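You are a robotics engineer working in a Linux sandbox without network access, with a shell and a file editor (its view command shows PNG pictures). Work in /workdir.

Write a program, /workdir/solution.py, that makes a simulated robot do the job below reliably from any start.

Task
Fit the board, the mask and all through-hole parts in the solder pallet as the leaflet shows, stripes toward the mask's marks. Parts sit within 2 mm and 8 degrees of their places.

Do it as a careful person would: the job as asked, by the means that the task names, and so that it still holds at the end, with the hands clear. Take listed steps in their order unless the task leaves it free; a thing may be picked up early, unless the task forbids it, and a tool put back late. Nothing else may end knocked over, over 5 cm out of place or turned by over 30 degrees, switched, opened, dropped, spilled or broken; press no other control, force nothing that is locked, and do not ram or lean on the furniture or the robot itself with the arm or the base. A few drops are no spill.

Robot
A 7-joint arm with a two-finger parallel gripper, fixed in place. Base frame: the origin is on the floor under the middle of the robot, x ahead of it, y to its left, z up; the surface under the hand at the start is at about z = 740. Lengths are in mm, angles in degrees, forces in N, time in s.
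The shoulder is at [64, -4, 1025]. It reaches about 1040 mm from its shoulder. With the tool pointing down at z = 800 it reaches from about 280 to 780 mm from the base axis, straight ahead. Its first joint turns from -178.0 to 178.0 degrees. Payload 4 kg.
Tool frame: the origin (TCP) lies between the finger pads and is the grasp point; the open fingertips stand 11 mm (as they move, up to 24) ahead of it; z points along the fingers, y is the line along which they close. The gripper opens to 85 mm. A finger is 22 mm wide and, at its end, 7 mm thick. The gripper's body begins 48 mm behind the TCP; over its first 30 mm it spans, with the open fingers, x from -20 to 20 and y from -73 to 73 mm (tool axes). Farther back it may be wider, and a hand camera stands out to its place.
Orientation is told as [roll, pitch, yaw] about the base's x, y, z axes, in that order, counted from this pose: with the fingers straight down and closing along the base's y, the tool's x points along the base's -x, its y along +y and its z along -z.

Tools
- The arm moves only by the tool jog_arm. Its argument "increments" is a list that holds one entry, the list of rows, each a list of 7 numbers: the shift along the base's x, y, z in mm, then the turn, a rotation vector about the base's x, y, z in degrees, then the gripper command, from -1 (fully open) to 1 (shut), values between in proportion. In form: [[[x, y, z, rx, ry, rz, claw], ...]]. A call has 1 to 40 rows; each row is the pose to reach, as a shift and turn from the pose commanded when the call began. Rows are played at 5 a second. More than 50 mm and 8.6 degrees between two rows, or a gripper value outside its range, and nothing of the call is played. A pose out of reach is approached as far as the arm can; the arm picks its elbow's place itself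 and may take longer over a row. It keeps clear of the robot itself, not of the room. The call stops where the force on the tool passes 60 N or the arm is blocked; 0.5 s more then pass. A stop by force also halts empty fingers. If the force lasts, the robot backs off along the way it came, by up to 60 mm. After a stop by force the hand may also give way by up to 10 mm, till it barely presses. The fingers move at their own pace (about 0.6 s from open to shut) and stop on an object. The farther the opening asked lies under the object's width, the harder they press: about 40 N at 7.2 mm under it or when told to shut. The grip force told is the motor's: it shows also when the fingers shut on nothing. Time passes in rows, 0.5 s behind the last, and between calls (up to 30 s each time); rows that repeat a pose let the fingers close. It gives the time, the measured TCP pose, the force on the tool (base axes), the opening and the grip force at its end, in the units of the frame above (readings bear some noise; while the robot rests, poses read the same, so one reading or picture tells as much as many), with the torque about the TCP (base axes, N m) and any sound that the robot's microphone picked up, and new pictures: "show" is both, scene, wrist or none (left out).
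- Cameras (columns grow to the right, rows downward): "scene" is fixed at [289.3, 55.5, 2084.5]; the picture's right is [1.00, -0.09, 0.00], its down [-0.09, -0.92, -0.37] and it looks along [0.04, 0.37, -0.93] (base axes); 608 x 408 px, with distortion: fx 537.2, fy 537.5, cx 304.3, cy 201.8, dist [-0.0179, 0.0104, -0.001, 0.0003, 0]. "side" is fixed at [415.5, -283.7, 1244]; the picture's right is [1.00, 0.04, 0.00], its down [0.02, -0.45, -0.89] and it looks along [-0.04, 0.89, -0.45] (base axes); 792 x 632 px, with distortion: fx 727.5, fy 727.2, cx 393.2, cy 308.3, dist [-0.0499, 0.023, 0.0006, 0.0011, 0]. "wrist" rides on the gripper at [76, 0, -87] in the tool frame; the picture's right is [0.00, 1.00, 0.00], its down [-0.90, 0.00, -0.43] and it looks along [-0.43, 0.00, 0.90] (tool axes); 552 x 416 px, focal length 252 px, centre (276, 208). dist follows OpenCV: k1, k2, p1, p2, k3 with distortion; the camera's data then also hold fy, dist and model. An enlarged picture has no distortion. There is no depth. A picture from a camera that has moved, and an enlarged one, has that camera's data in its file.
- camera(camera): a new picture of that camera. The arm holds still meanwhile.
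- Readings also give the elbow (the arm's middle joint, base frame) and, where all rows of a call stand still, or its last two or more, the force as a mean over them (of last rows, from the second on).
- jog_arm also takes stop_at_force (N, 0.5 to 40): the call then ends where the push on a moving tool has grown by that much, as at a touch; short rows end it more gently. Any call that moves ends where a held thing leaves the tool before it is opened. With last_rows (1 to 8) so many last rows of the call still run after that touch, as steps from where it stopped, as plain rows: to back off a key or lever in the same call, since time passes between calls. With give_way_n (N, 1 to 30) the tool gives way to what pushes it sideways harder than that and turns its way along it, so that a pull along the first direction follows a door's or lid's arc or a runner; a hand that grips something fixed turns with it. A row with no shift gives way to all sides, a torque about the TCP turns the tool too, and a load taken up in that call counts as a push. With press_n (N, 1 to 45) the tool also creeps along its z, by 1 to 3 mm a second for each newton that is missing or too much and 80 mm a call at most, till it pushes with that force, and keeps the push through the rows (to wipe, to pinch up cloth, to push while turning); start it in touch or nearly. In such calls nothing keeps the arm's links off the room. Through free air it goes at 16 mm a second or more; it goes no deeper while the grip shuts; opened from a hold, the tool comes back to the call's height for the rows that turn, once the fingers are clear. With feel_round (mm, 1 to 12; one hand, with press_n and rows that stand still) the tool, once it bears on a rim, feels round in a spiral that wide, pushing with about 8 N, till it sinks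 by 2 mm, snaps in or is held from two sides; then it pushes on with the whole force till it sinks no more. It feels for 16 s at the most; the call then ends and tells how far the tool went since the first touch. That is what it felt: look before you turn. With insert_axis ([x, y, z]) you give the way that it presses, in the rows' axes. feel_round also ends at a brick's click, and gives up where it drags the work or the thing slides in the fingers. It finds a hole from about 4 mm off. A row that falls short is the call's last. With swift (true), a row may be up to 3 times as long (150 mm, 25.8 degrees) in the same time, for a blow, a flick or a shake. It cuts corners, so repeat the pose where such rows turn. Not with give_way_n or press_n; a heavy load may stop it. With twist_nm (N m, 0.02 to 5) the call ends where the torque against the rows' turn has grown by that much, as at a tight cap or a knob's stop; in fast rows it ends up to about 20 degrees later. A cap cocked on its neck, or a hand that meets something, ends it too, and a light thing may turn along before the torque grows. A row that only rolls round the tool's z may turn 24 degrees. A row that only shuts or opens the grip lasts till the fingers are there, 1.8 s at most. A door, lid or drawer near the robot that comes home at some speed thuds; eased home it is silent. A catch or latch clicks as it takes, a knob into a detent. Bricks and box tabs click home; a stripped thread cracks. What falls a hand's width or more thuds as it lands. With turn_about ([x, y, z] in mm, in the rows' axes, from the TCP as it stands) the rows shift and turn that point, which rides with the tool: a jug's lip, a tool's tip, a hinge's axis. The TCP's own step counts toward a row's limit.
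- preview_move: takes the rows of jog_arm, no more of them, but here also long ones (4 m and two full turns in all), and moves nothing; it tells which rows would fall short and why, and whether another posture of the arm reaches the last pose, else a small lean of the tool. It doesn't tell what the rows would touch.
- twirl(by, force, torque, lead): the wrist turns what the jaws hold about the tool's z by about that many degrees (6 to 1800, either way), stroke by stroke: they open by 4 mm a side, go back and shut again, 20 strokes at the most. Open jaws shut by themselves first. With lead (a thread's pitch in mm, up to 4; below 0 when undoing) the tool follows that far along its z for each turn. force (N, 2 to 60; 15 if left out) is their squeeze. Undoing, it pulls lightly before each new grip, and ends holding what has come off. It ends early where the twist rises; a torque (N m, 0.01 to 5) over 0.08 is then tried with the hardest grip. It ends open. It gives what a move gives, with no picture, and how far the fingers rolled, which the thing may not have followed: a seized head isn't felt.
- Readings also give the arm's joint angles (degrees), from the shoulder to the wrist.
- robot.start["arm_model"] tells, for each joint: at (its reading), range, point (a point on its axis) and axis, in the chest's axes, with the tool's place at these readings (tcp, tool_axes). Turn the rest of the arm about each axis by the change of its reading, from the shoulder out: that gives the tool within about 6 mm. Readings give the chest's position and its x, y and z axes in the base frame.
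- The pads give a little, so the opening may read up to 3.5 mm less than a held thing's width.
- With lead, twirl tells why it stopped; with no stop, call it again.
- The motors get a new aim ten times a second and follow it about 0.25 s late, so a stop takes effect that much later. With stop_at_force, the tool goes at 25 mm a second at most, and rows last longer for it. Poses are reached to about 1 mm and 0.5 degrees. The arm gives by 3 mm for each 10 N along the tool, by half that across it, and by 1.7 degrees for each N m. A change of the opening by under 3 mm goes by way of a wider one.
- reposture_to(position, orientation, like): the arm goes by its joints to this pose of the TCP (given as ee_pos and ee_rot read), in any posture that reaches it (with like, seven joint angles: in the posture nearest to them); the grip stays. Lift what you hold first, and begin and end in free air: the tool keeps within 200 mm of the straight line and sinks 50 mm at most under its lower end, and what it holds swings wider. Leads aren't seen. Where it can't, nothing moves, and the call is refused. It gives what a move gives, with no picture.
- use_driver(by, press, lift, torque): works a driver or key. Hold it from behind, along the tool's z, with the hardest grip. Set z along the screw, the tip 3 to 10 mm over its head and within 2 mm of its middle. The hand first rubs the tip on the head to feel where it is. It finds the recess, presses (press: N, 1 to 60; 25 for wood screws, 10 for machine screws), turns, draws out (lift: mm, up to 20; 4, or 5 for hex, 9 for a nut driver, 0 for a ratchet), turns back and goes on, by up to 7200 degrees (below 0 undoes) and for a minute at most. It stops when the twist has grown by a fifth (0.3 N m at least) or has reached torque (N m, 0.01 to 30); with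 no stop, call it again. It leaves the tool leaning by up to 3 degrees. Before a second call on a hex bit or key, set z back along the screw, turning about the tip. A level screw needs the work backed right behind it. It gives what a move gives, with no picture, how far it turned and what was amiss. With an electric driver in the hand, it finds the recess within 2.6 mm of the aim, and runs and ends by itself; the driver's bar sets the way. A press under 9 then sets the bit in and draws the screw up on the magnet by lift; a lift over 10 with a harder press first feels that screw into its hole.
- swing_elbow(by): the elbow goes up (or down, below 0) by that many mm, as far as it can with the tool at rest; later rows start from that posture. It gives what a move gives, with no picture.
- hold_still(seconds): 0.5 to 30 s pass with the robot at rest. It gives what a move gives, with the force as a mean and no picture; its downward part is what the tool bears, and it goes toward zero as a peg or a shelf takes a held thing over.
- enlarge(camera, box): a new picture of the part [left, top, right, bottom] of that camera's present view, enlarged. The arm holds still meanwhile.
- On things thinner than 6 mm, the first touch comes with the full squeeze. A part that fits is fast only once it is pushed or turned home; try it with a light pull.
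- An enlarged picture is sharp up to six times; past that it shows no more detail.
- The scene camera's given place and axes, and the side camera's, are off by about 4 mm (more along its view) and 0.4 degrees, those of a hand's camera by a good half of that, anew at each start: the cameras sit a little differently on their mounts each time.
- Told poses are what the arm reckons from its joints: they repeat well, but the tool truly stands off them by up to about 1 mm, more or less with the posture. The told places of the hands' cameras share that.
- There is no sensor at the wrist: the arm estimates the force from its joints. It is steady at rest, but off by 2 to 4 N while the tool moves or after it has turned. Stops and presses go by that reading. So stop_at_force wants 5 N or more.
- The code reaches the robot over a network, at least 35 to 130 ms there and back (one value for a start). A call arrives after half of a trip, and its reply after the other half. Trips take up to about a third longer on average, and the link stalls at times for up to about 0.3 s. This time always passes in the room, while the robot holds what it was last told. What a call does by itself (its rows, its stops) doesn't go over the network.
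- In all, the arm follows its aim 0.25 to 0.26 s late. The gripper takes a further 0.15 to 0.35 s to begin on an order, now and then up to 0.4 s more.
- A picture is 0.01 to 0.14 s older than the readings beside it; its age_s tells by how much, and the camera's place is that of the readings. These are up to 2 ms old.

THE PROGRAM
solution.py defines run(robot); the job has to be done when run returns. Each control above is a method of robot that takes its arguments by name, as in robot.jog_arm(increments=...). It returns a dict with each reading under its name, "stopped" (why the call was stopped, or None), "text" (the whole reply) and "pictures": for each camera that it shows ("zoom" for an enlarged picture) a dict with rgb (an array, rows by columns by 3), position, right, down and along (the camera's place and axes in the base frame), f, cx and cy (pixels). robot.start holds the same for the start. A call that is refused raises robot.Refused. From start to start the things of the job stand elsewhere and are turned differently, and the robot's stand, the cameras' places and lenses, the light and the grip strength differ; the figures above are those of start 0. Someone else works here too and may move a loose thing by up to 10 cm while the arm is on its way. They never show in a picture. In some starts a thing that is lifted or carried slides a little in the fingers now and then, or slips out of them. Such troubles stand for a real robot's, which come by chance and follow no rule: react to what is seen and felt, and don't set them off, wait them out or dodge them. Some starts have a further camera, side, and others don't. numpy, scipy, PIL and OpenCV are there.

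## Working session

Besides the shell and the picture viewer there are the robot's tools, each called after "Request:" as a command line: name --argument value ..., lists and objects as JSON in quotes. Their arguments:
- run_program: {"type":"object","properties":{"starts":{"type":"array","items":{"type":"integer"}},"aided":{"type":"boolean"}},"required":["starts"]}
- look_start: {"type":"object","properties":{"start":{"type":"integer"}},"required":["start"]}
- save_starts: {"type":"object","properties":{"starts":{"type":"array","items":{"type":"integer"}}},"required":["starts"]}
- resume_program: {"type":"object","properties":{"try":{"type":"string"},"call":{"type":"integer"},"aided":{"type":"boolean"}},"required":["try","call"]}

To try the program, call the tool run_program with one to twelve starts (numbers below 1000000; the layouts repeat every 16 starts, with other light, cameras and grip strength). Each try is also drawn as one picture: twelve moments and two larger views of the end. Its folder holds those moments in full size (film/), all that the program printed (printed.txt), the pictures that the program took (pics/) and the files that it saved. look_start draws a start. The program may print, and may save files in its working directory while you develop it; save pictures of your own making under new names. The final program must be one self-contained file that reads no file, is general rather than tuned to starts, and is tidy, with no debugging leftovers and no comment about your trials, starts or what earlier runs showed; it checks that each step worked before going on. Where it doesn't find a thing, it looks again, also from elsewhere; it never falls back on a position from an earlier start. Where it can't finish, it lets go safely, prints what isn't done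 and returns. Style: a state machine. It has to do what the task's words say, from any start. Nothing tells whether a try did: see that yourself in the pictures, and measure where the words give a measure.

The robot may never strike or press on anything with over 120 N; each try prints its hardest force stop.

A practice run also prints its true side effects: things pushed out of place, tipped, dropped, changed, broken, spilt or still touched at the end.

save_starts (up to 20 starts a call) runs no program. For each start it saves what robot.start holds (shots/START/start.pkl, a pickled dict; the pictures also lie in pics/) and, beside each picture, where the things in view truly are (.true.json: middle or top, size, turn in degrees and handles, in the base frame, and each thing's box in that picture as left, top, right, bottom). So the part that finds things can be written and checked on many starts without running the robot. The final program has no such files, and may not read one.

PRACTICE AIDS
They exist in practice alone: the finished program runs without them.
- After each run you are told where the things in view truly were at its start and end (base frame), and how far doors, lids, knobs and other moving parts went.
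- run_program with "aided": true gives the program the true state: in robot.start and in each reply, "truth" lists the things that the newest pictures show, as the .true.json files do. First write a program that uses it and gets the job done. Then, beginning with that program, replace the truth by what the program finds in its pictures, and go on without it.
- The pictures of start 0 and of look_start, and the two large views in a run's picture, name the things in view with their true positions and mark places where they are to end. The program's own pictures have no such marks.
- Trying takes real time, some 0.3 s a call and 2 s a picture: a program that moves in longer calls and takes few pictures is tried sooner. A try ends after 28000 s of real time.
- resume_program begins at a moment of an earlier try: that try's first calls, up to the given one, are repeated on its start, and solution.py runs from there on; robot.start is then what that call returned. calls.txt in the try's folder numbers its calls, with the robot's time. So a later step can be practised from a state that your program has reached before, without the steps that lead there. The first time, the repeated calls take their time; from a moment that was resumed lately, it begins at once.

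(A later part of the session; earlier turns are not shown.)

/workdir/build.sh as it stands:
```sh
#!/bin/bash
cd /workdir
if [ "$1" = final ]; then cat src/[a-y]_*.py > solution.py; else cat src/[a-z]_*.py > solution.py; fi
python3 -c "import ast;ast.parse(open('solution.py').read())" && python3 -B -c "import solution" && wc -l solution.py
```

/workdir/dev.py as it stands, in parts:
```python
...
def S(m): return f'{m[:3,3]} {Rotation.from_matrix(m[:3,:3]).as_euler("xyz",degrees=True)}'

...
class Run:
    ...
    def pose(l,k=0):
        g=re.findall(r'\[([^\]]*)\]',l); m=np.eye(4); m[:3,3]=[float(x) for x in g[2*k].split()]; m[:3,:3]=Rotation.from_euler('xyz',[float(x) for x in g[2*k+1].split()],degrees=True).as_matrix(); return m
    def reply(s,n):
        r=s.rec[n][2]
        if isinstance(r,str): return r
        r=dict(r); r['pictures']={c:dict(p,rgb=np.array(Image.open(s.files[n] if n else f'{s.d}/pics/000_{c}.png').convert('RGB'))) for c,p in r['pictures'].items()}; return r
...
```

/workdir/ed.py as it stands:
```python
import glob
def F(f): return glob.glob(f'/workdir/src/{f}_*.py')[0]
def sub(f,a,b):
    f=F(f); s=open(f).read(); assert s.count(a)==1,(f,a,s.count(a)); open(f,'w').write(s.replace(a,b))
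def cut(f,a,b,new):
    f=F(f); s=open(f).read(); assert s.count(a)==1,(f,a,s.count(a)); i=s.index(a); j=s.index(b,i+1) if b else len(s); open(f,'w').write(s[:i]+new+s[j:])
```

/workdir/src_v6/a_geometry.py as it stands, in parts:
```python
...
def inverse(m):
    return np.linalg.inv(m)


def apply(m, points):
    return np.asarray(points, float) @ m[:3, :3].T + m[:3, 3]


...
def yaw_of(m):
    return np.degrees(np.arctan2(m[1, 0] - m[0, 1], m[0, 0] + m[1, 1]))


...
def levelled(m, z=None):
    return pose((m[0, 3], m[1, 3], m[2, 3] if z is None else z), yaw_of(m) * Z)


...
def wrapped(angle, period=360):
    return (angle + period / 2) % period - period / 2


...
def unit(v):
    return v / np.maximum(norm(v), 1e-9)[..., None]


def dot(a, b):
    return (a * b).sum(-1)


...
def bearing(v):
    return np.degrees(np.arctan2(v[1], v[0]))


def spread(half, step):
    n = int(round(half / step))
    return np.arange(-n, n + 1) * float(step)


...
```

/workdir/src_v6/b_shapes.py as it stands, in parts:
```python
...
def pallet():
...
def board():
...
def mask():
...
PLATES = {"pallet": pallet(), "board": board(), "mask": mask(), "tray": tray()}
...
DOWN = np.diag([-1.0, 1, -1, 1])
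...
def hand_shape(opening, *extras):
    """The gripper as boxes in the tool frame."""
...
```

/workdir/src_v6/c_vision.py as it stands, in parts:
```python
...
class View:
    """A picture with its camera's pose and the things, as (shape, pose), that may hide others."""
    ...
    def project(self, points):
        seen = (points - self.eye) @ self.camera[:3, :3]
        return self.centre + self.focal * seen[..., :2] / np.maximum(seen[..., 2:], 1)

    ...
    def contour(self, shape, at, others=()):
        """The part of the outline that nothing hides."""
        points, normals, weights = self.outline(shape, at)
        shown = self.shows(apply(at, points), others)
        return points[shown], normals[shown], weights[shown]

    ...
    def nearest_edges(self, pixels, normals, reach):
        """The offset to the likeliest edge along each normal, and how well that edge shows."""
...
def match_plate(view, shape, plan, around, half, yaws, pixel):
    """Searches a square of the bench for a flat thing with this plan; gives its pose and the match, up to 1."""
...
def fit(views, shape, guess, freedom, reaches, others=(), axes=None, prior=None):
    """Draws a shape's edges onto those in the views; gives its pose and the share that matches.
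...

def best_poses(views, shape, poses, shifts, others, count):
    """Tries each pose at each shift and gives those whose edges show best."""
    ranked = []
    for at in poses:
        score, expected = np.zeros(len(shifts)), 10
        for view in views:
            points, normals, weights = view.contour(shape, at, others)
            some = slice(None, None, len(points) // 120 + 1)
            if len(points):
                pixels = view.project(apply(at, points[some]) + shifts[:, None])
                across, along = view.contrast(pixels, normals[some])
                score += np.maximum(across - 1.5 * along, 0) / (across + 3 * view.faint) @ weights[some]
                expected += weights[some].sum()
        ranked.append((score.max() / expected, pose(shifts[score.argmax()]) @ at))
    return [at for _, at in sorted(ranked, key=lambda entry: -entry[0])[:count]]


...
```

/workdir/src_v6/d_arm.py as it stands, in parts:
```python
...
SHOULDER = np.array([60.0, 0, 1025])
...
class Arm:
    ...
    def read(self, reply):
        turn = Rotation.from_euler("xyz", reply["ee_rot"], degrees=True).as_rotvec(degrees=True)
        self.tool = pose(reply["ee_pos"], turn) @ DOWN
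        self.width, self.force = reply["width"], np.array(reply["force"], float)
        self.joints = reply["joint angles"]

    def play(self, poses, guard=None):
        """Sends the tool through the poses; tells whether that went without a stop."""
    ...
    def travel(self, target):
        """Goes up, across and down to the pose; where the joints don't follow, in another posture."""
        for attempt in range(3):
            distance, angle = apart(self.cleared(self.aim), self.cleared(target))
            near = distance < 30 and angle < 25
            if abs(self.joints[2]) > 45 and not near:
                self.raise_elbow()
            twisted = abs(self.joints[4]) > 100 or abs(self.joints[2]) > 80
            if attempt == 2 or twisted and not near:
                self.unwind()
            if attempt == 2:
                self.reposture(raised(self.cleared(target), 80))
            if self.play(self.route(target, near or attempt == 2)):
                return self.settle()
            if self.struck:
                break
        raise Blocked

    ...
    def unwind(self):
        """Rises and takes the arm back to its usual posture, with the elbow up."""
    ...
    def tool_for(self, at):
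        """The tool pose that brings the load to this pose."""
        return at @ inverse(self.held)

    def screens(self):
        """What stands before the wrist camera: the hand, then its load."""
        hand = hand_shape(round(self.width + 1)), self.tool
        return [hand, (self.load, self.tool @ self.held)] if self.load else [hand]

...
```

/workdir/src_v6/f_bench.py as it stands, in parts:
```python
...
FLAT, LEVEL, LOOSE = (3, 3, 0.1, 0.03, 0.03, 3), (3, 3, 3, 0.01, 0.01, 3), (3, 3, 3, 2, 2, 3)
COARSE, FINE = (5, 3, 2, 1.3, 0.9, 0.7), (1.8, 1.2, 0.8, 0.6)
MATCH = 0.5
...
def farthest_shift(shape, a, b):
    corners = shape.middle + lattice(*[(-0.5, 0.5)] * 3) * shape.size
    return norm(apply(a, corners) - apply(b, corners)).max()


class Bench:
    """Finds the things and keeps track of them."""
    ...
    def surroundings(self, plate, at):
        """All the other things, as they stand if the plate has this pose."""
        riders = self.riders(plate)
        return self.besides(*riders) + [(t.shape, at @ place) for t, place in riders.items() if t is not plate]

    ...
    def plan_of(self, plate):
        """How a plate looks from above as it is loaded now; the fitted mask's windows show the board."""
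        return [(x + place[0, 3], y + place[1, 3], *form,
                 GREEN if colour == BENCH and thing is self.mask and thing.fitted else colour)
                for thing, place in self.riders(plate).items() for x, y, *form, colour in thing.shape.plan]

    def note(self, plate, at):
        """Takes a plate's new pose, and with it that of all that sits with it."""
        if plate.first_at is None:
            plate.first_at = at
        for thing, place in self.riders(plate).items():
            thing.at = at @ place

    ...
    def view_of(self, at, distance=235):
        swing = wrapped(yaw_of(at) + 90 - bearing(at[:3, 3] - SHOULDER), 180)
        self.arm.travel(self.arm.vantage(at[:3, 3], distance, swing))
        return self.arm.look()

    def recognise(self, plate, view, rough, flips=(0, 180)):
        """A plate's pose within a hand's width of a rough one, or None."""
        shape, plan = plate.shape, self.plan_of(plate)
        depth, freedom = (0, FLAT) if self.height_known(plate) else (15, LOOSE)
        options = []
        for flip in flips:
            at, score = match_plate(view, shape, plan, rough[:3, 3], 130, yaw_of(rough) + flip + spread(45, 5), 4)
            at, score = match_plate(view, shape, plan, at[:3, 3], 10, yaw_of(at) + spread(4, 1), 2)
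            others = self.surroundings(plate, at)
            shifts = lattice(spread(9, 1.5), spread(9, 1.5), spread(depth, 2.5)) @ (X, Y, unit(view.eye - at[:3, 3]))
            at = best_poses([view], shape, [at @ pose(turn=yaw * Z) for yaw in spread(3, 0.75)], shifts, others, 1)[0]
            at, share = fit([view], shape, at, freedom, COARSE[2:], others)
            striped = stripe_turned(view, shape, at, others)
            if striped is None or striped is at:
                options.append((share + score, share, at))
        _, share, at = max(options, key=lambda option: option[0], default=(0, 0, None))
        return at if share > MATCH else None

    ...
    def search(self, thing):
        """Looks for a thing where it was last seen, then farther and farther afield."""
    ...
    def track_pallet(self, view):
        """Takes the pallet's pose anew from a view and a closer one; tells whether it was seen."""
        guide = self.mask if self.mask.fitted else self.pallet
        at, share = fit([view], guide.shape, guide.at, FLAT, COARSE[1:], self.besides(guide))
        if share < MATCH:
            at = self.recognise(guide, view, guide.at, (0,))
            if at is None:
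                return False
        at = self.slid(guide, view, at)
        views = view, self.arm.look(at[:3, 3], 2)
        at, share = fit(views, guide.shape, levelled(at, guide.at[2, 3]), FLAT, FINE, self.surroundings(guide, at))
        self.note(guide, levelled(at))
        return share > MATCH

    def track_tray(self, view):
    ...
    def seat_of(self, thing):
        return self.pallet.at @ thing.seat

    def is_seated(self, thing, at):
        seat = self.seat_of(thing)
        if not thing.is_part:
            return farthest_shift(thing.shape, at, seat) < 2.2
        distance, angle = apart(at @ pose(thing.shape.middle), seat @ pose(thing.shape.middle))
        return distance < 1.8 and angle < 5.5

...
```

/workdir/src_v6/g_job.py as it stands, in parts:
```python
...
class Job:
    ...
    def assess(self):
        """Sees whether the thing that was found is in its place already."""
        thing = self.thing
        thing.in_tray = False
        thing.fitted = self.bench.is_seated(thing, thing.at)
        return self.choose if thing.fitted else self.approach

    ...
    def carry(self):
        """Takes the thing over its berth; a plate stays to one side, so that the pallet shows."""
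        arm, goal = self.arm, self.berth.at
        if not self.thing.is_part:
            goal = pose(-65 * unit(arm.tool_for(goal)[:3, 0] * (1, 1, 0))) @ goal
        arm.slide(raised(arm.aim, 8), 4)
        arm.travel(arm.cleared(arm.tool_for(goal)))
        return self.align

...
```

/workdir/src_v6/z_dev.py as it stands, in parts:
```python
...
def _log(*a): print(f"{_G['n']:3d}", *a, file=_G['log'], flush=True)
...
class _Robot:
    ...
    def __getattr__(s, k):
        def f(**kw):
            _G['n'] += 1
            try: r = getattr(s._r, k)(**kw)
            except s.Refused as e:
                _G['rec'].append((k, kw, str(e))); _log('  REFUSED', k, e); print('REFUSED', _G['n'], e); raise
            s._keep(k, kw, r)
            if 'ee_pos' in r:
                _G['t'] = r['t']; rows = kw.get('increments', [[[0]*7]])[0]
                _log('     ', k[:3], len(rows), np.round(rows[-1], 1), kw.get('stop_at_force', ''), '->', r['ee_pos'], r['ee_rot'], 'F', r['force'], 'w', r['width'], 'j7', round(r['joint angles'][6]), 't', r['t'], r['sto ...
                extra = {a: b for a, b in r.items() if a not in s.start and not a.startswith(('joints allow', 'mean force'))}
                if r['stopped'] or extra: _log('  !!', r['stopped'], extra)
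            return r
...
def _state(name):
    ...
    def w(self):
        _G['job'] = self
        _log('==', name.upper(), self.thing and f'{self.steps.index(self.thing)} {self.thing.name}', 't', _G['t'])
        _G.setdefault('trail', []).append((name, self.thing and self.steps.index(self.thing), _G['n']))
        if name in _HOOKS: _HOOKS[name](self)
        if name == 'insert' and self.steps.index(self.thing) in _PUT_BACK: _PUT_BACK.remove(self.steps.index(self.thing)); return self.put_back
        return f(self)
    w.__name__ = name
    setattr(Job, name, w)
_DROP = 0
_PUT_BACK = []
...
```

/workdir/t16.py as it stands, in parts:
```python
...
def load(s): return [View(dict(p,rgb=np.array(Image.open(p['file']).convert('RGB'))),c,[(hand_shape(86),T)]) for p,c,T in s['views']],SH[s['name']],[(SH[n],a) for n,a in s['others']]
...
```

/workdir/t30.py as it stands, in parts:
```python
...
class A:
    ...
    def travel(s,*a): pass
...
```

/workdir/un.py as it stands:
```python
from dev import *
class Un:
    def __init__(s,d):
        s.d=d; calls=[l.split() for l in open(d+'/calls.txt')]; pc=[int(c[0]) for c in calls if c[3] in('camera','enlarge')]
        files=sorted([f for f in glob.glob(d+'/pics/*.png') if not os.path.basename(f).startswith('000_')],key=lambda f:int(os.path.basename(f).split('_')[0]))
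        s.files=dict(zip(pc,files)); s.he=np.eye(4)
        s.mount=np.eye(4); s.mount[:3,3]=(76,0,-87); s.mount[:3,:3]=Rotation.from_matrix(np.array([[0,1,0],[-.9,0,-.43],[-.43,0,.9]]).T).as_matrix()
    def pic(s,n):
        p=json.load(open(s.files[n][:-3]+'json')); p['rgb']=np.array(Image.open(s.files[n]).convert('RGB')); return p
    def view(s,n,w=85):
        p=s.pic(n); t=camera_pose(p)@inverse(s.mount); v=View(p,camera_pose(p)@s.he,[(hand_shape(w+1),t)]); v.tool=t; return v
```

```bash
cd /workdir && cat > e31.py <<'E'
from ed import *
sub('c','''def best_poses(views''','''def is_pinned(view, shape, at, others):
    """Whether edges match both along a plate's x and along its y; one kind alone leaves its place open."""
    points, normals, weights = view.contour(shape, at, others)
    if not len(points):
        return False
    pixels = view.project(apply(at, points))
    offsets, strengths = view.nearest_edges(pixels, normals, 0)
    matched = shape.step * weights * (strengths > 0) * (abs(offsets) < 1.2)
    across = abs(dot(unit(view.project(apply(at, points + X)) - pixels), normals)) > 0.3
    return min(matched @ across, matched @ ~across) > 25


def best_poses(views''')
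sub('f','''            if striped is None or striped is at:
''','''            if (striped is None or striped is at) and is_pinned(view, shape, at, others):
''')
sub('f','''        at, share = fit(views, guide.shape, levelled(at, guide.at[2, 3]), FLAT, FINE, self.surroundings(guide, at))
        self.note(guide, levelled(at))
        return share > MATCH
''','''        others = self.surroundings(guide, at)
        at, share = fit(views, guide.shape, levelled(at, guide.at[2, 3]), FLAT, FINE, others)
        seen = share > MATCH and is_pinned(view, guide.shape, at, others)
        if seen:
            self.note(guide, levelled(at))
        return seen
''')
sub('f','''        swing = wrapped(yaw_of(at) + 90 - bearing(at[:3, 3] - SHOULDER), 180)
        self.arm.travel(self.arm.vantage(at[:3, 3], distance, swing))
        return self.arm.look()
''','''        """A view of a plate at this pose, taken in the arm's usual posture, where its readings are truest."""
        arm, swing = self.arm, wrapped(yaw_of(at) + 90 - bearing(at[:3, 3] - SHOULDER), 180)
        vantage = arm.vantage(at[:3, 3], distance, swing)
        arm.travel(vantage)
        if arm.twisted:
            arm.unwind()
            arm.travel(vantage)
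        return arm.look()
''')
sub('d','''            near = distance < 30 and angle < 25''','''            near = distance < 105 and angle < 25''')
sub('d','''            twisted = abs(self.joints[4]) > 100 or abs(self.joints[2]) > 80
            if attempt == 2 or twisted and not near:''','''            if attempt == 2 or self.twisted and not near:''')
sub('d','''        self.joints = reply["joint angles"]
''','''        self.joints = reply["joint angles"]
        self.twisted = abs(self.joints[4]) > 100 or abs(self.joints[2]) > 80
''')
sub('g','''        """Sees whether the thing that was found is in its place already."""
        thing = self.thing
        thing.in_tray = False
        thing.fitted = self.bench.is_seated(thing, thing.at)
''','''        """Sees whether the thing that was found is in its place already; in doubt it measures the pallet anew."""
        bench, thing = self.bench, self.thing
        thing.in_tray = False
        if not bench.is_seated(thing, thing.at) and farthest_shift(thing.shape, thing.at, bench.seat_of(thing)) < 12:
            bench.track_pallet(bench.view_of(bench.pallet.at))
        thing.fitted = bench.is_seated(thing, thing.at)
''')
sub('g','''            goal = pose(-65 * unit(arm.tool_for(goal)[:3, 0] * (1, 1, 0))) @ goal
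''','''            ahead = unit(arm.tool_for(goal)[:3, 0] * (1, 1, 0))
            outward = goal[:3, 1] * np.sign(goal[:3, 1] @ (goal[:3, 3] - SHOULDER))
            goal = pose(-65 * (ahead + outward - ahead * (ahead @ outward))) @ goal
''')
E
python3 e31.py && cat > t34.py <<'E'
from un import *
u=Un('runs/027_start21611'); u.he,P=pickle.load(open('/tmp/t30.pkl','rb'))
T=pose((311.4,604.1,737.95),-55.6*Z)
class A:
    q=[]
    def look(s,*a): return s.q.pop(0)
a=A(); b=Bench(a); b.calibrated=True; b.board.fitted=True; b.note(b.pallet,T)
b.note(b.tray,pose((504,365,738),-51*Z))
M=b.seat_of(b.mask); held=inverse(u.view(120).tool)@M
def lv(n,held=held,w=10):
    v=u.view(n,w); v.screens.append((b.mask.shape,v.tool@held)); return v
for n in (124,128,132):
    b.note(b.pallet,P); v=lv(n); a.q=[lv(n+(n<130))]; print(n,b.track_pallet(v),S(b.pallet.at))
b.note(b.pallet,T); b.mask.at=M
for n in (175,233,105):
    r=b.recognise(b.pallet,u.view(n),P); print('mask loose',n,r is not None and S(r), match_plate(u.view(n),b.pallet.shape,b.plan_of(b.pallet),P[:3,3],130,yaw_of(P)+spread(45,5),4)[1])
    b.note(b.pallet,P); a.q=[u.view(n)]; print(b.track_pallet(u.view(n)),S(b.pallet.at))
b.mask.at=None; b.board.fitted=False; b.note(b.pallet,T); b.board.at=b.seat_of(b.board)
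r=b.recognise(b.pallet,u.view(57),P); print('board loose',r is not None and S(r))
# visibility with narrow grips
p=u.pic(124)
for th in (b.board,b.mask):
  goal=b.seat_of(th)
  for yaw in (0,180):
   for lean in (0,25):
    for dz in (0,):
      tool=goal@pose(th.shape.handle[0]+(0,0,16),yaw*Z)@pose(turn=lean*Y)@DOWN
      ahead = unit(tool[:3, 0] * (1, 1, 0)); outward=goal[:3,1]
      sh=pose(-65 * (ahead + outward - ahead * (ahead @ outward))+46*Z); t=sh@tool
      v=View(p,t@u.mount,[(hand_shape(12),t),(th.shape,sh@goal)])
      pts,nn,w=v.contour(b.pallet.shape,T,[(b.board.shape,b.seat_of(b.board))]*(th is b.mask))
      ac=abs(dot(unit(v.project(apply(T, pts + X)) - v.project(apply(T,pts))), nn)) > 0.3
      print(th.name,yaw,lean,w@ac*2.5,w@~ac*2.5)
E
python3 t34.py; python3 - <<'E'
import glob,re,os
from dev import *
vals=[]
for d in sorted(glob.glob('runs/0[12]*')):
    if not os.path.exists(d+'/log.txt'): continue
    L=open(d+'/log.txt').read().split('\n')
    for i,l in enumerate(L):
        if re.search('== VERIFY [01] ',l):
            j=i+1
            while ' == ' not in L[j]: j+=1
            x=L[j-1]
            if ' fit ' in x and ' d ' in x:
                nm=x.split('fit ')[1].split(' =')[0]; vals.append((nm,round(farthest_shift(PLATES[nm],Run.pose(x,1),np.eye(4)),1)))
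for nm in ('board','mask'): print(nm,sorted(float(v) for n,v in vals if n==nm))
E
```

```text
124 False [310.02 599.47 737.97] [  0.     0.   -55.36]
128 False [310.02 599.47 737.97] [  0.     0.   -55.36]
132 False [310.02 599.47 737.97] [  0.     0.   -55.36]
mask loose 175 [311.5  603.84 738.09] [ -0.     0.01 -55.69] 0.2076355218887329
True [311.47 603.82 738.16] [  0.     0.   -55.68]
mask loose 233 [311.93 603.37 738.02] [ -0.     0.   -55.75] 0.20606590807437897
True [311.92 603.37 738.04] [  0.     0.   -55.75]
mask loose 105 [310.25 599.33 737.92] [  0.    -0.   -55.37] 0.21123440563678741
True [310.28 599.32 737.86] [  0.     0.   -55.37]
board loose [311.71 604.27 738.04] [ -0.     0.01 -55.6 ]
board 0 0 56.0 378.5
board 0 25 340.25000000000006 567.5
board 180 0 108.50000000000001 237.24999999999997
board 180 25 90.0 370.25000000000006
mask 0 0 82.5 185.0
mask 0 25 35.0 372.5
mask 180 0 80.0 220.0
mask 180 25 50.0 382.5
board [0.8, 0.9, 0.9, 0.9, 0.9, 1.0, 1.0, 1.0, 1.0, 1.0, 1.0, 1.0, 1.0, 1.0, 1.0, 1.0, 1.0, 1.1, 1.1, 1.1, 1.1, 1.1, 1.1, 1.1, 1.1, 1.1, 1.1, 1.1, 1.1, 1.1, 1.1, 1.1, 1.1, 1.1, 1.1, 1.1, 1.1, 1.2, 1.2, 1.2, 1.2, 1.2, 1.2, 1.2, 1.2, 1.2, 1.3, 1.3, 1.3, 1.3, 1.4, 4.3, 4.4, 4.8, 4.9, 5.3, 6.0, 6.1, 7.0]
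mask [0.6, 0.7, 0.7, 0.7, 0.7, 0.7, 0.7, 0.7, 0.7, 0.8, 0.8, 0.8, 0.8, 0.8, 0.8, 0.8, 0.9, 0.9, 0.9, 0.9, 0.9, 0.9, 0.9, 0.9, 0.9, 1.0, 1.0, 1.0, 1.0, 1.0, 1.1, 1.1, 1.1, 1.1, 1.2, 1.2, 1.3, 1.3, 1.3, 1.3, 1.4, 1.4, 1.5, 1.6, 1.6, 1.8, 1.8]
```

```bash
cd /workdir && cat > t35.py <<'E'
from un import *
u=Un('runs/027_start21611'); u.he,P=pickle.load(open('/tmp/t30.pkl','rb'))
T=pose((311.4,604.1,737.95),-55.6*Z)
b=Bench(None); b.calibrated=True; b.board.fitted=True; b.note(b.pallet,T)
p=u.pic(124)
for back,side in ((65,65),(65,90),(65,110),(40,100)):
 print(back,side)
 for th in (b.board,b.mask):
  goal=b.seat_of(th); o=[]
  for yaw in (0,180):
   for lean in (-20,0,25):
      tool=goal@pose(th.shape.handle[0]+(0,0,16),yaw*Z)@pose(turn=lean*Y)@DOWN
      ahead = unit(tool[:3, 0] * (1, 1, 0)); outward=goal[:3,1]
      sh=pose(-back*ahead -side*(outward - ahead * (ahead @ outward))+46*Z); t=sh@tool
      v=View(p,t@u.mount,[(hand_shape(12),t),(th.shape,sh@goal)])
      pts,nn,w=v.contour(b.pallet.shape,T,[(b.board.shape,b.seat_of(b.board))]*(th is b.mask))
      ac=abs(dot(unit(v.project(apply(T, pts + X)) - v.project(apply(T,pts))), nn)) > 0.3
      o.append((round(w@ac*2.5),round(w@~ac*2.5)))
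  print('  ',th.name,o)
for d in sorted(glob.glob('runs/0[12]*')):
    if not os.path.exists(d+'/log.txt'): continue
    L=open(d+'/log.txt').read().split('\n')
    for i,l in enumerate(L):
        if re.search('== VERIFY [01] ',l):
            j=i+1
            while ' == ' not in L[j]: j+=1
            x=L[j-1]
            if ' fit ' in x and ' d ' in x:
                nm=x.split('fit ')[1].split(' =')[0]
                if farthest_shift(PLATES[nm],Run.pose(x,1),np.eye(4))>2: print(d,x)
E
python3 t35.py
```

```text
65 65
   board [(89, 260), (56, 378), (340, 568), (89, 121), (109, 237), (90, 370)]
   mask [(72, 100), (82, 185), (35, 372), (72, 128), (80, 220), (50, 382)]
65 90
   board [(132, 222), (94, 327), (361, 659), (132, 64), (151, 143), (115, 373)]
   mask [(95, 65), (108, 110), (72, 372), (95, 92), (105, 142), (88, 392)]
65 110
   board [(163, 155), (125, 217), (410, 499), (160, 14), (185, 64), (135, 335)]
   mask [(112, 38), (128, 62), (92, 332), (112, 65), (122, 90), (112, 308)]
40 100
   board [(146, 244), (147, 376), (333, 553), (146, 88), (166, 150), (170, 416)]
   mask [(105, 80), (110, 112), (110, 360), (105, 108), (50, 148), (262, 352)]
runs/020_start113  71      fit board = ([348.71 640.81 754.91] [ -0.89   0.14 -49.9 ], 0.70) d [ 0.9  -2.75  5.11] [-0.89  0.14 -0.2 ] 
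runs/020_start113 169      fit board = ([349.78 641.43 753.75] [ -0.15   0.09 -49.65], 0.64) d [ 1.24 -1.42  4.12] [-0.15  0.09  0.05] 
runs/020_start113 222      fit board = ([349.56 641.69 753.5 ] [  0.1    0.01 -49.79], 0.63) d [ 0.86 -1.23  3.92] [ 0.1   0.01 -0.1 ] 
runs/020_start113 273      fit board = ([349.88 641.98 753.39] [  0.22   0.01 -49.77], 0.62) d [ 0.98 -1.14  3.73] [ 0.22  0.01 -0.05] 
runs/020_start113 322      fit board = ([350.06 641.6  753.66] [ -0.13   0.11 -49.61], 0.63) d [ 1.16 -1.18  4.05] [-0.13  0.11  0.1 ] 
runs/020_start113 422      fit board = ([350.22 641.74 754.11] [ -0.84   0.06 -49.74], 0.65) d [ 1.04 -1.22  4.6 ] [-0.84  0.06  0.  ] 
runs/020_start113 471      fit board = ([349.51 640.76 754.39] [ -0.32   0.13 -49.73], 0.63) d [ 1.44 -2.17  4.79] [-0.32  0.13  0.05] 
runs/020_start113 520      fit board = ([349.34 641.63 754.01] [  0.08  -0.06 -50.15], 0.60) d [ 0.49 -1.74  4.38] [ 0.08 -0.06 -0.35] 
```

```bash
cd /workdir && cat > e32.py <<'E'
from ed import *
sub('g','''            goal = pose(-65 * (ahead + outward - ahead * (ahead @ outward))) @ goal
''','''            goal = pose(-65 * ahead - 85 * (outward - ahead * (ahead @ outward))) @ goal
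''')
sub('d','distance < 105 and','distance < 115 and')
sub('f','farthest_shift(thing.shape, at, seat) < 2.2','farthest_shift(thing.shape, at, seat) < 2.8')
sub('z','''        return f(self)
    w.__name__ = name
    setattr(Job, name, w)
''','''        if name == 'verify' and self.steps.index(self.thing) in _REGRIP:
            _REGRIP.remove(self.steps.index(self.thing)); f(self); _log('  REGRIP', self.thing.fitted); self.thing.fitted = False; return self.approach
        if name == 'choose' and _UPTO and self.steps[_UPTO].fitted: return self.retire
        return f(self)
    w.__name__ = name
    setattr(Job, name, w)
_REGRIP = [0, 1]
_UPTO = 2
''')
sub('z',"""'j7', round(r['joint angles'][6]),""","""'j', *[round(r['joint angles'][i]) for i in (2, 4, 5, 6)],""")
E
python3 e32.py && ./build.sh
```

```text
2128 solution.py
```

Request:
run_program --starts '[21611,113,23212,34400]' --aided true

```text
start 21611: the program ran to its end; ended at 222 s after 119 calls; force stops 0; side effects: none; picture: runs/029_start21611/film.png
truly, at the start (base frame, mm): black solder pallet middle [312.0, 605.0, 751.0], turned -56.0 degrees; green power board middle [1.0, 748.0, 754.0], turned -43.0 degrees; beige placing mask middle [151.0, 868.0, 754.0], turned -43.0 degrees; blue transformer middle [511.0, 470.0, 762.0], turned -51.0 degrees; large black capacitor middle [470.0, 436.0, 765.0], turned -51.0 degrees; large black capacitor middle [504.0, 394.0, 765.0], turned -51.0 degrees; large black capacitor middle [538.0, 353.0, 765.0], turned -51.0 degrees; purple capacitor middle [587.0, 377.0, 761.0], turned -51.0 degrees; purple capacitor middle [614.0, 345.0, 761.0], turned -51.0 degrees; upright ring choke middle [555.0, 418.0, 764.0], turned -51.0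 degrees; yellow film capacitor middle [571.0, 312.0, 758.0], turned -51.0 degrees; yellow film capacitor middle [539.0, 286.0, 758.0], turned -51.0 degrees; black power relay middle [437.0, 410.0, 758.0], turned -51.0 degrees; black power relay middle [471.0, 368.0, 758.0], turned -51.0 degrees; black power relay middle [506.0, 326.0, 758.0], turned -51.0 degrees; grey screw terminal middle [406.0, 384.0, 757.0], turned -51.0 degrees
truly, at the end (base frame, mm): black solder pallet middle [312.0, 605.0, 751.0], turned -56.0 degrees; green power board middle [312.0, 605.0, 764.0], turned -56.0 degrees; beige placing mask middle [312.0, 605.0, 766.0], turned -56.0 degrees; blue transformer middle [307.0, 697.0, 765.0], turned -56.0 degrees; large black capacitor middle [470.0, 436.0, 765.0], turned -51.0 degrees; large black capacitor middle [504.0, 394.0, 765.0], turned -51.0 degrees; large black capacitor middle [538.0, 353.0, 765.0], turned -51.0 degrees; purple capacitor middle [587.0, 377.0, 761.0], turned -51.0 degrees; purple capacitor middle [614.0, 345.0, 761.0], turned -51.0 degrees; upright ring choke middle [555.0, 418.0, 764.0], turned -51.0 degrees; yellow film capacitor middle [571.0, 312.0, 758.0], turned -51.0 degrees; yellow film capacitor middle [539.0, 286.0, 758.0], turned -51.0 degrees; black power relay middle [437.0, 410.0, 758.0], turned -51.0 degrees; black power relay middle [471.0, 368.0, 758.0], turned -51.0 degrees; black power relay middle [506.0, 326.0, 758.0], turned -51.0 degrees; grey screw terminal middle [406.0, 384.0, 757.0], turned -51.0 degrees
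Not fitted: large capacitor, large capacitor, large capacitor, purple capacitor, purple capacitor, ring choke, film capacitor, film capacitor, relay, relay, relay, screw terminal, screw terminal, screw terminal
0 loc MOVE ok MOVE ok
1 loc MOVE ok MOVE ok
2 MOVE ok retir repor
calls 119 t 222.3 real 232 cpu 23

start 113: the program ran to its end; ended at 229 s after 126 calls; force stops 0; side effects: none; picture: runs/029_start113/film.png
truly, at the start (base frame, mm): black solder pallet middle [357.0, 650.0, 751.0], turned -50.0 degrees; green power board middle [33.0, 735.0, 754.0], turned -43.0 degrees; beige placing mask middle [167.0, 874.0, 754.0], turned -40.0 degrees; blue transformer middle [572.0, 454.0, 762.0], turned -69.0 degrees; large black capacitor middle [521.0, 435.0, 765.0], turned -69.0 degrees; large black capacitor middle [541.0, 384.0, 765.0], turned -69.0 degrees; large black capacitor middle [560.0, 334.0, 765.0], turned -69.0 degrees; purple capacitor middle [615.0, 342.0, 761.0], turned -69.0 degrees; purple capacitor middle [630.0, 303.0, 761.0], turned -69.0 degrees; upright ring choke middle [596.0, 391.0, 764.0], turned -69.0 degrees; yellow film capacitor middle [579.0, 285.0, 758.0], turned -69.0 degrees; yellow film capacitor middle [540.0, 270.0, 758.0], turned -69.0 degrees; black power relay middle [482.0, 420.0, 758.0], turned -69.0 degrees; black power relay middle [501.0, 369.0, 758.0], turned -69.0 degrees; black power relay middle [521.0, 319.0, 758.0], turned -69.0 degrees; grey screw terminal middle [445.0, 405.0, 757.0], turned -69.0 degrees
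truly, at the end (base frame, mm): black solder pallet middle [357.0, 650.0, 751.0], turned -50.0 degrees; green power board middle [357.0, 650.0, 764.0], turned -50.0 degrees; beige placing mask middle [357.0, 650.0, 766.0], turned -50.0 degrees; blue transformer middle [344.0, 741.0, 765.0], turned -50.0 degrees; large black capacitor middle [521.0, 435.0, 765.0], turned -69.0 degrees; large black capacitor middle [541.0, 384.0, 765.0], turned -69.0 degrees; large black capacitor middle [560.0, 334.0, 765.0], turned -69.0 degrees; purple capacitor middle [615.0, 342.0, 761.0], turned -69.0 degrees; purple capacitor middle [630.0, 303.0, 761.0], turned -69.0 degrees; upright ring choke middle [596.0, 391.0, 764.0], turned -69.0 degrees; yellow film capacitor middle [579.0, 285.0, 758.0], turned -69.0 degrees; yellow film capacitor middle [540.0, 270.0, 758.0], turned -69.0 degrees; black power relay middle [482.0, 420.0, 758.0], turned -69.0 degrees; black power relay middle [501.0, 369.0, 758.0], turned -69.0 degrees; black power relay middle [521.0, 319.0, 758.0], turned -69.0 degrees; grey screw terminal middle [445.0, 405.0, 757.0], turned -69.0 degrees
Not fitted: large capacitor, large capacitor, large capacitor, purple capacitor, purple capacitor, ring choke, film capacitor, film capacitor, relay, relay, relay, screw terminal, screw terminal, screw terminal
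0 loc MOVE ok MOVE ok
1 loc MOVE coax carry align inser ok MOVE ok
2 MOVE ok retir repor
calls 126 t 228.8 real 238 cpu 20

start 23212: the program ran to its end; ended at 491 s after 204 calls; force stops 0; side effects: none; picture: runs/029_start23212/film.png
truly, at the start (base frame, mm): black solder pallet middle [312.0, 618.0, 751.0], turned -52.0 degrees; green power board middle [29.0, 734.0, 754.0], turned -45.0 degrees; beige placing mask middle [163.0, 854.0, 754.0], turned -44.0 degrees; blue transformer middle [486.0, 472.0, 762.0], turned -50.0 degrees; large black capacitor middle [445.0, 437.0, 765.0], turned -50.0 degrees; large black capacitor middle [480.0, 396.0, 765.0], turned -50.0 degrees; large black capacitor middle [515.0, 355.0, 765.0], turned -50.0 degrees; purple capacitor middle [564.0, 381.0, 761.0], turned -50.0 degrees; purple capacitor middle [591.0, 349.0, 761.0], turned -50.0 degrees; upright ring choke middle [530.0, 420.0, 764.0], turned -50.0 degrees; yellow film capacitor middle [548.0, 315.0, 758.0], turned -50.0 degrees; yellow film capacitor middle [516.0, 288.0, 758.0], turned -50.0 degrees; black power relay middle [413.0, 410.0, 758.0], turned -50.0 degrees; black power relay middle [448.0, 369.0, 758.0], turned -50.0 degrees; black power relay middle [483.0, 328.0, 758.0], turned -50.0 degrees; grey screw terminal middle [382.0, 384.0, 757.0], turned -50.0 degrees
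truly, at the end (base frame, mm): black solder pallet middle [312.0, 618.0, 751.0], turned -52.0 degrees; green power board middle [312.0, 618.0, 764.0], turned -52.0 degrees; beige placing mask middle [312.0, 618.0, 766.0], turned -52.0 degrees; blue transformer middle [302.0, 709.0, 765.0], turned -52.0 degrees; large black capacitor middle [445.0, 437.0, 765.0], turned -50.0 degrees; large black capacitor middle [480.0, 396.0, 765.0], turned -50.0 degrees; large black capacitor middle [515.0, 355.0, 765.0], turned -50.0 degrees; purple capacitor middle [564.0, 381.0, 761.0], turned -50.0 degrees; purple capacitor middle [591.0, 349.0, 761.0], turned -50.0 degrees; upright ring choke middle [530.0, 420.0, 764.0], turned -50.0 degrees; yellow film capacitor middle [548.0, 315.0, 758.0], turned -50.0 degrees; yellow film capacitor middle [516.0, 288.0, 758.0], turned -50.0 degrees; black power relay middle [413.0, 410.0, 758.0], turned -50.0 degrees; black power relay middle [448.0, 369.0, 758.0], turned -50.0 degrees; black power relay middle [483.0, 328.0, 758.0], turned -50.0 degrees; grey screw terminal middle [382.0, 384.0, 757.0], turned -50.0 degrees
Not fitted: large capacitor, large capacitor, large capacitor, purple capacitor, purple capacitor, ring choke, film capacitor, film capacitor, relay, relay, relay, screw terminal, screw terminal, screw terminal
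0 loc MOVE ok MOVE ok
1 loc MOVE ok DROP loc MOVE coax carry align inser coax ok
2 DROP locat searc asses MOVE relea loc MOVE ok retir repor
calls 204 t 491.4 real 560 cpu 147

start 34400: the program ran to its end; ended at 211 s after 120 calls; force stops 0; side effects: none; picture: runs/029_start34400/film.png
truly, at the start (base frame, mm): black solder pallet middle [341.0, 608.0, 751.0], turned -47.0 degrees; green power board middle [36.0, 730.0, 754.0], turned -49.0 degrees; beige placing mask middle [178.0, 859.0, 754.0], turned -47.0 degrees; blue transformer middle [533.0, 482.0, 762.0], turned -35.0 degrees; large black capacitor middle [502.0, 438.0, 765.0], turned -35.0 degrees; large black capacitor middle [546.0, 407.0, 765.0], turned -35.0 degrees; large black capacitor middle [590.0, 376.0, 765.0], turned -35.0 degrees; purple capacitor middle [631.0, 414.0, 761.0], turned -35.0 degrees; purple capacitor middle [666.0, 390.0, 761.0], turned -35.0 degrees; upright ring choke middle [588.0, 443.0, 764.0], turned -35.0 degrees; yellow film capacitor middle [633.0, 347.0, 758.0], turned -35.0 degrees; yellow film capacitor middle [609.0, 312.0, 758.0], turned -35.0 degrees; black power relay middle [478.0, 404.0, 758.0], turned -35.0 degrees; black power relay middle [522.0, 373.0, 758.0], turned -35.0 degrees; black power relay middle [566.0, 342.0, 758.0], turned -35.0 degrees; grey screw terminal middle [455.0, 371.0, 757.0], turned -35.0 degrees
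truly, at the end (base frame, mm): black solder pallet middle [341.0, 608.0, 751.0], turned -47.0 degrees; green power board middle [341.0, 608.0, 764.0], turned -47.0 degrees; beige placing mask middle [341.0, 608.0, 766.0], turned -47.0 degrees; blue transformer middle [323.0, 698.0, 765.0], turned -47.0 degrees; large black capacitor middle [502.0, 438.0, 765.0], turned -35.0 degrees; large black capacitor middle [546.0, 407.0, 765.0], turned -35.0 degrees; large black capacitor middle [590.0, 376.0, 765.0], turned -35.0 degrees; purple capacitor middle [631.0, 414.0, 761.0], turned -35.0 degrees; purple capacitor middle [666.0, 390.0, 761.0], turned -35.0 degrees; upright ring choke middle [588.0, 443.0, 764.0], turned -35.0 degrees; yellow film capacitor middle [633.0, 347.0, 758.0], turned -35.0 degrees; yellow film capacitor middle [609.0, 312.0, 758.0], turned -35.0 degrees; black power relay middle [478.0, 404.0, 758.0], turned -35.0 degrees; black power relay middle [522.0, 373.0, 758.0], turned -35.0 degrees; black power relay middle [566.0, 342.0, 758.0], turned -35.0 degrees; grey screw terminal middle [455.0, 371.0, 757.0], turned -35.0 degrees
Not fitted: large capacitor, large capacitor, large capacitor, purple capacitor, purple capacitor, ring choke, film capacitor, film capacitor, relay, relay, relay, screw terminal, screw terminal, screw terminal
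0 loc MOVE ok MOVE ok
1 loc MOVE ok MOVE ok
2 MOVE ok retir repor
calls 120 t 211.3 real 224 cpu 20
```

```bash
cd /workdir && grep -h "choose_grip \(mask\|board\)" runs/029_start*/log.txt | tr -s ' ' | cut -c1-110; sed -i 's/^_REGRIP = .*/_REGRIP = []/; s/^_UPTO = .*/_UPTO = 0/' src/z_dev.py && ./build.sh
```

```text
 21 choose_grip board = (Grip [-32. 0.09 31.57] [ 0. 25. -90.] 30 42, Berth 0.00 [356.92 649.43 750.13] [ 0. 0
 40 choose_grip board = (Grip [-32. 3.15 32.68] [ 0. 15. -90.] 30 42, Berth 0.00 [357.09 649. 750.01] [ 0. 0. 
 60 choose_grip mask = (Grip [12. -5.96 34.64] [ 0. 40. -90.] 30 42, Berth 0.00 [356.79 649.07 751.52] [ 0. 0.
 86 choose_grip mask = (Grip [18.69 8. 36.37] [ 0. 20. 0.] 11 23, Berth 0.00 [356.9 649.37 751.47] [ 0. 0. -49
 22 choose_grip board = (Grip [-32. -1.36 30.81] [ 0. 30. -90.] 30 42, Berth 0.00 [311.69 604.18 747.76] [ 0. 
 41 choose_grip board = (Grip [-32. 6.37 33.25] [ 0. 5. -90.] 30 42, Berth 0.00 [311.72 604.02 747.91] [ 0. 0.
 61 choose_grip mask = (Grip [12. -5.96 34.64] [ 0. 40. -90.] 30 42, Berth 0.00 [311.78 603.95 749.64] [ 0. 0.
 80 choose_grip mask = (Grip [12. 8. 34.55] [0. 0. 0.] 11 23, Berth 0.00 [311.31 604.23 749.72] [ 0. 0. -55.63
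 19 choose_grip board = (Grip [-32. 0.09 31.57] [ 0. 25. -90.] 30 42, Berth 0.00 [312.42 617.63 749.92] [ 0. 0
 37 choose_grip board = (Grip [-32. 6.37 33.25] [ 0. 5. -90.] 30 42, Berth 0.00 [312.55 617.29 749.68] [ 0. 0.
 59 choose_grip mask = (Grip [12. -5.96 34.64] [ 0. 40. -90.] 30 42, Berth 0.00 [312.53 617.2 751.28] [ 0. 0. 
 77 choose_grip mask = (Grip [13.53 8. 35.48] [0. 5. 0.] 11 23, Berth 0.00 [312.37 617.49 751.31] [ 0. 0. -52.
 95 choose_grip mask = (Grip [12. 8. 34.55] [0. 0. 0.] 11 23, Berth 0.00 [312.37 617.49 751.31] [ 0. 0. -52.08
 21 choose_grip board = (Grip [-32. 0.09 31.57] [ 0. 25. -90.] 30 42, Berth 0.00 [341.22 607.82 749.96] [ 0. 0
 40 choose_grip board = (Grip [-32. 6.37 33.25] [ 0. 5. -90.] 30 42, Berth 0.00 [341.38 607.54 749.92] [ 0. 0.
 62 choose_grip mask = (Grip [12. -5.96 34.64] [ 0. 40. -90.] 30 42, Berth 0.00 [341.53 607.68 751.53] [ 0. 0.
 81 choose_grip mask = (Grip [13.53 8. 35.48] [0. 5. 0.] 11 23, Berth 0.00 [341.16 607.53 751.4 ] [ 0. 0. -46.
2128 solution.py
```

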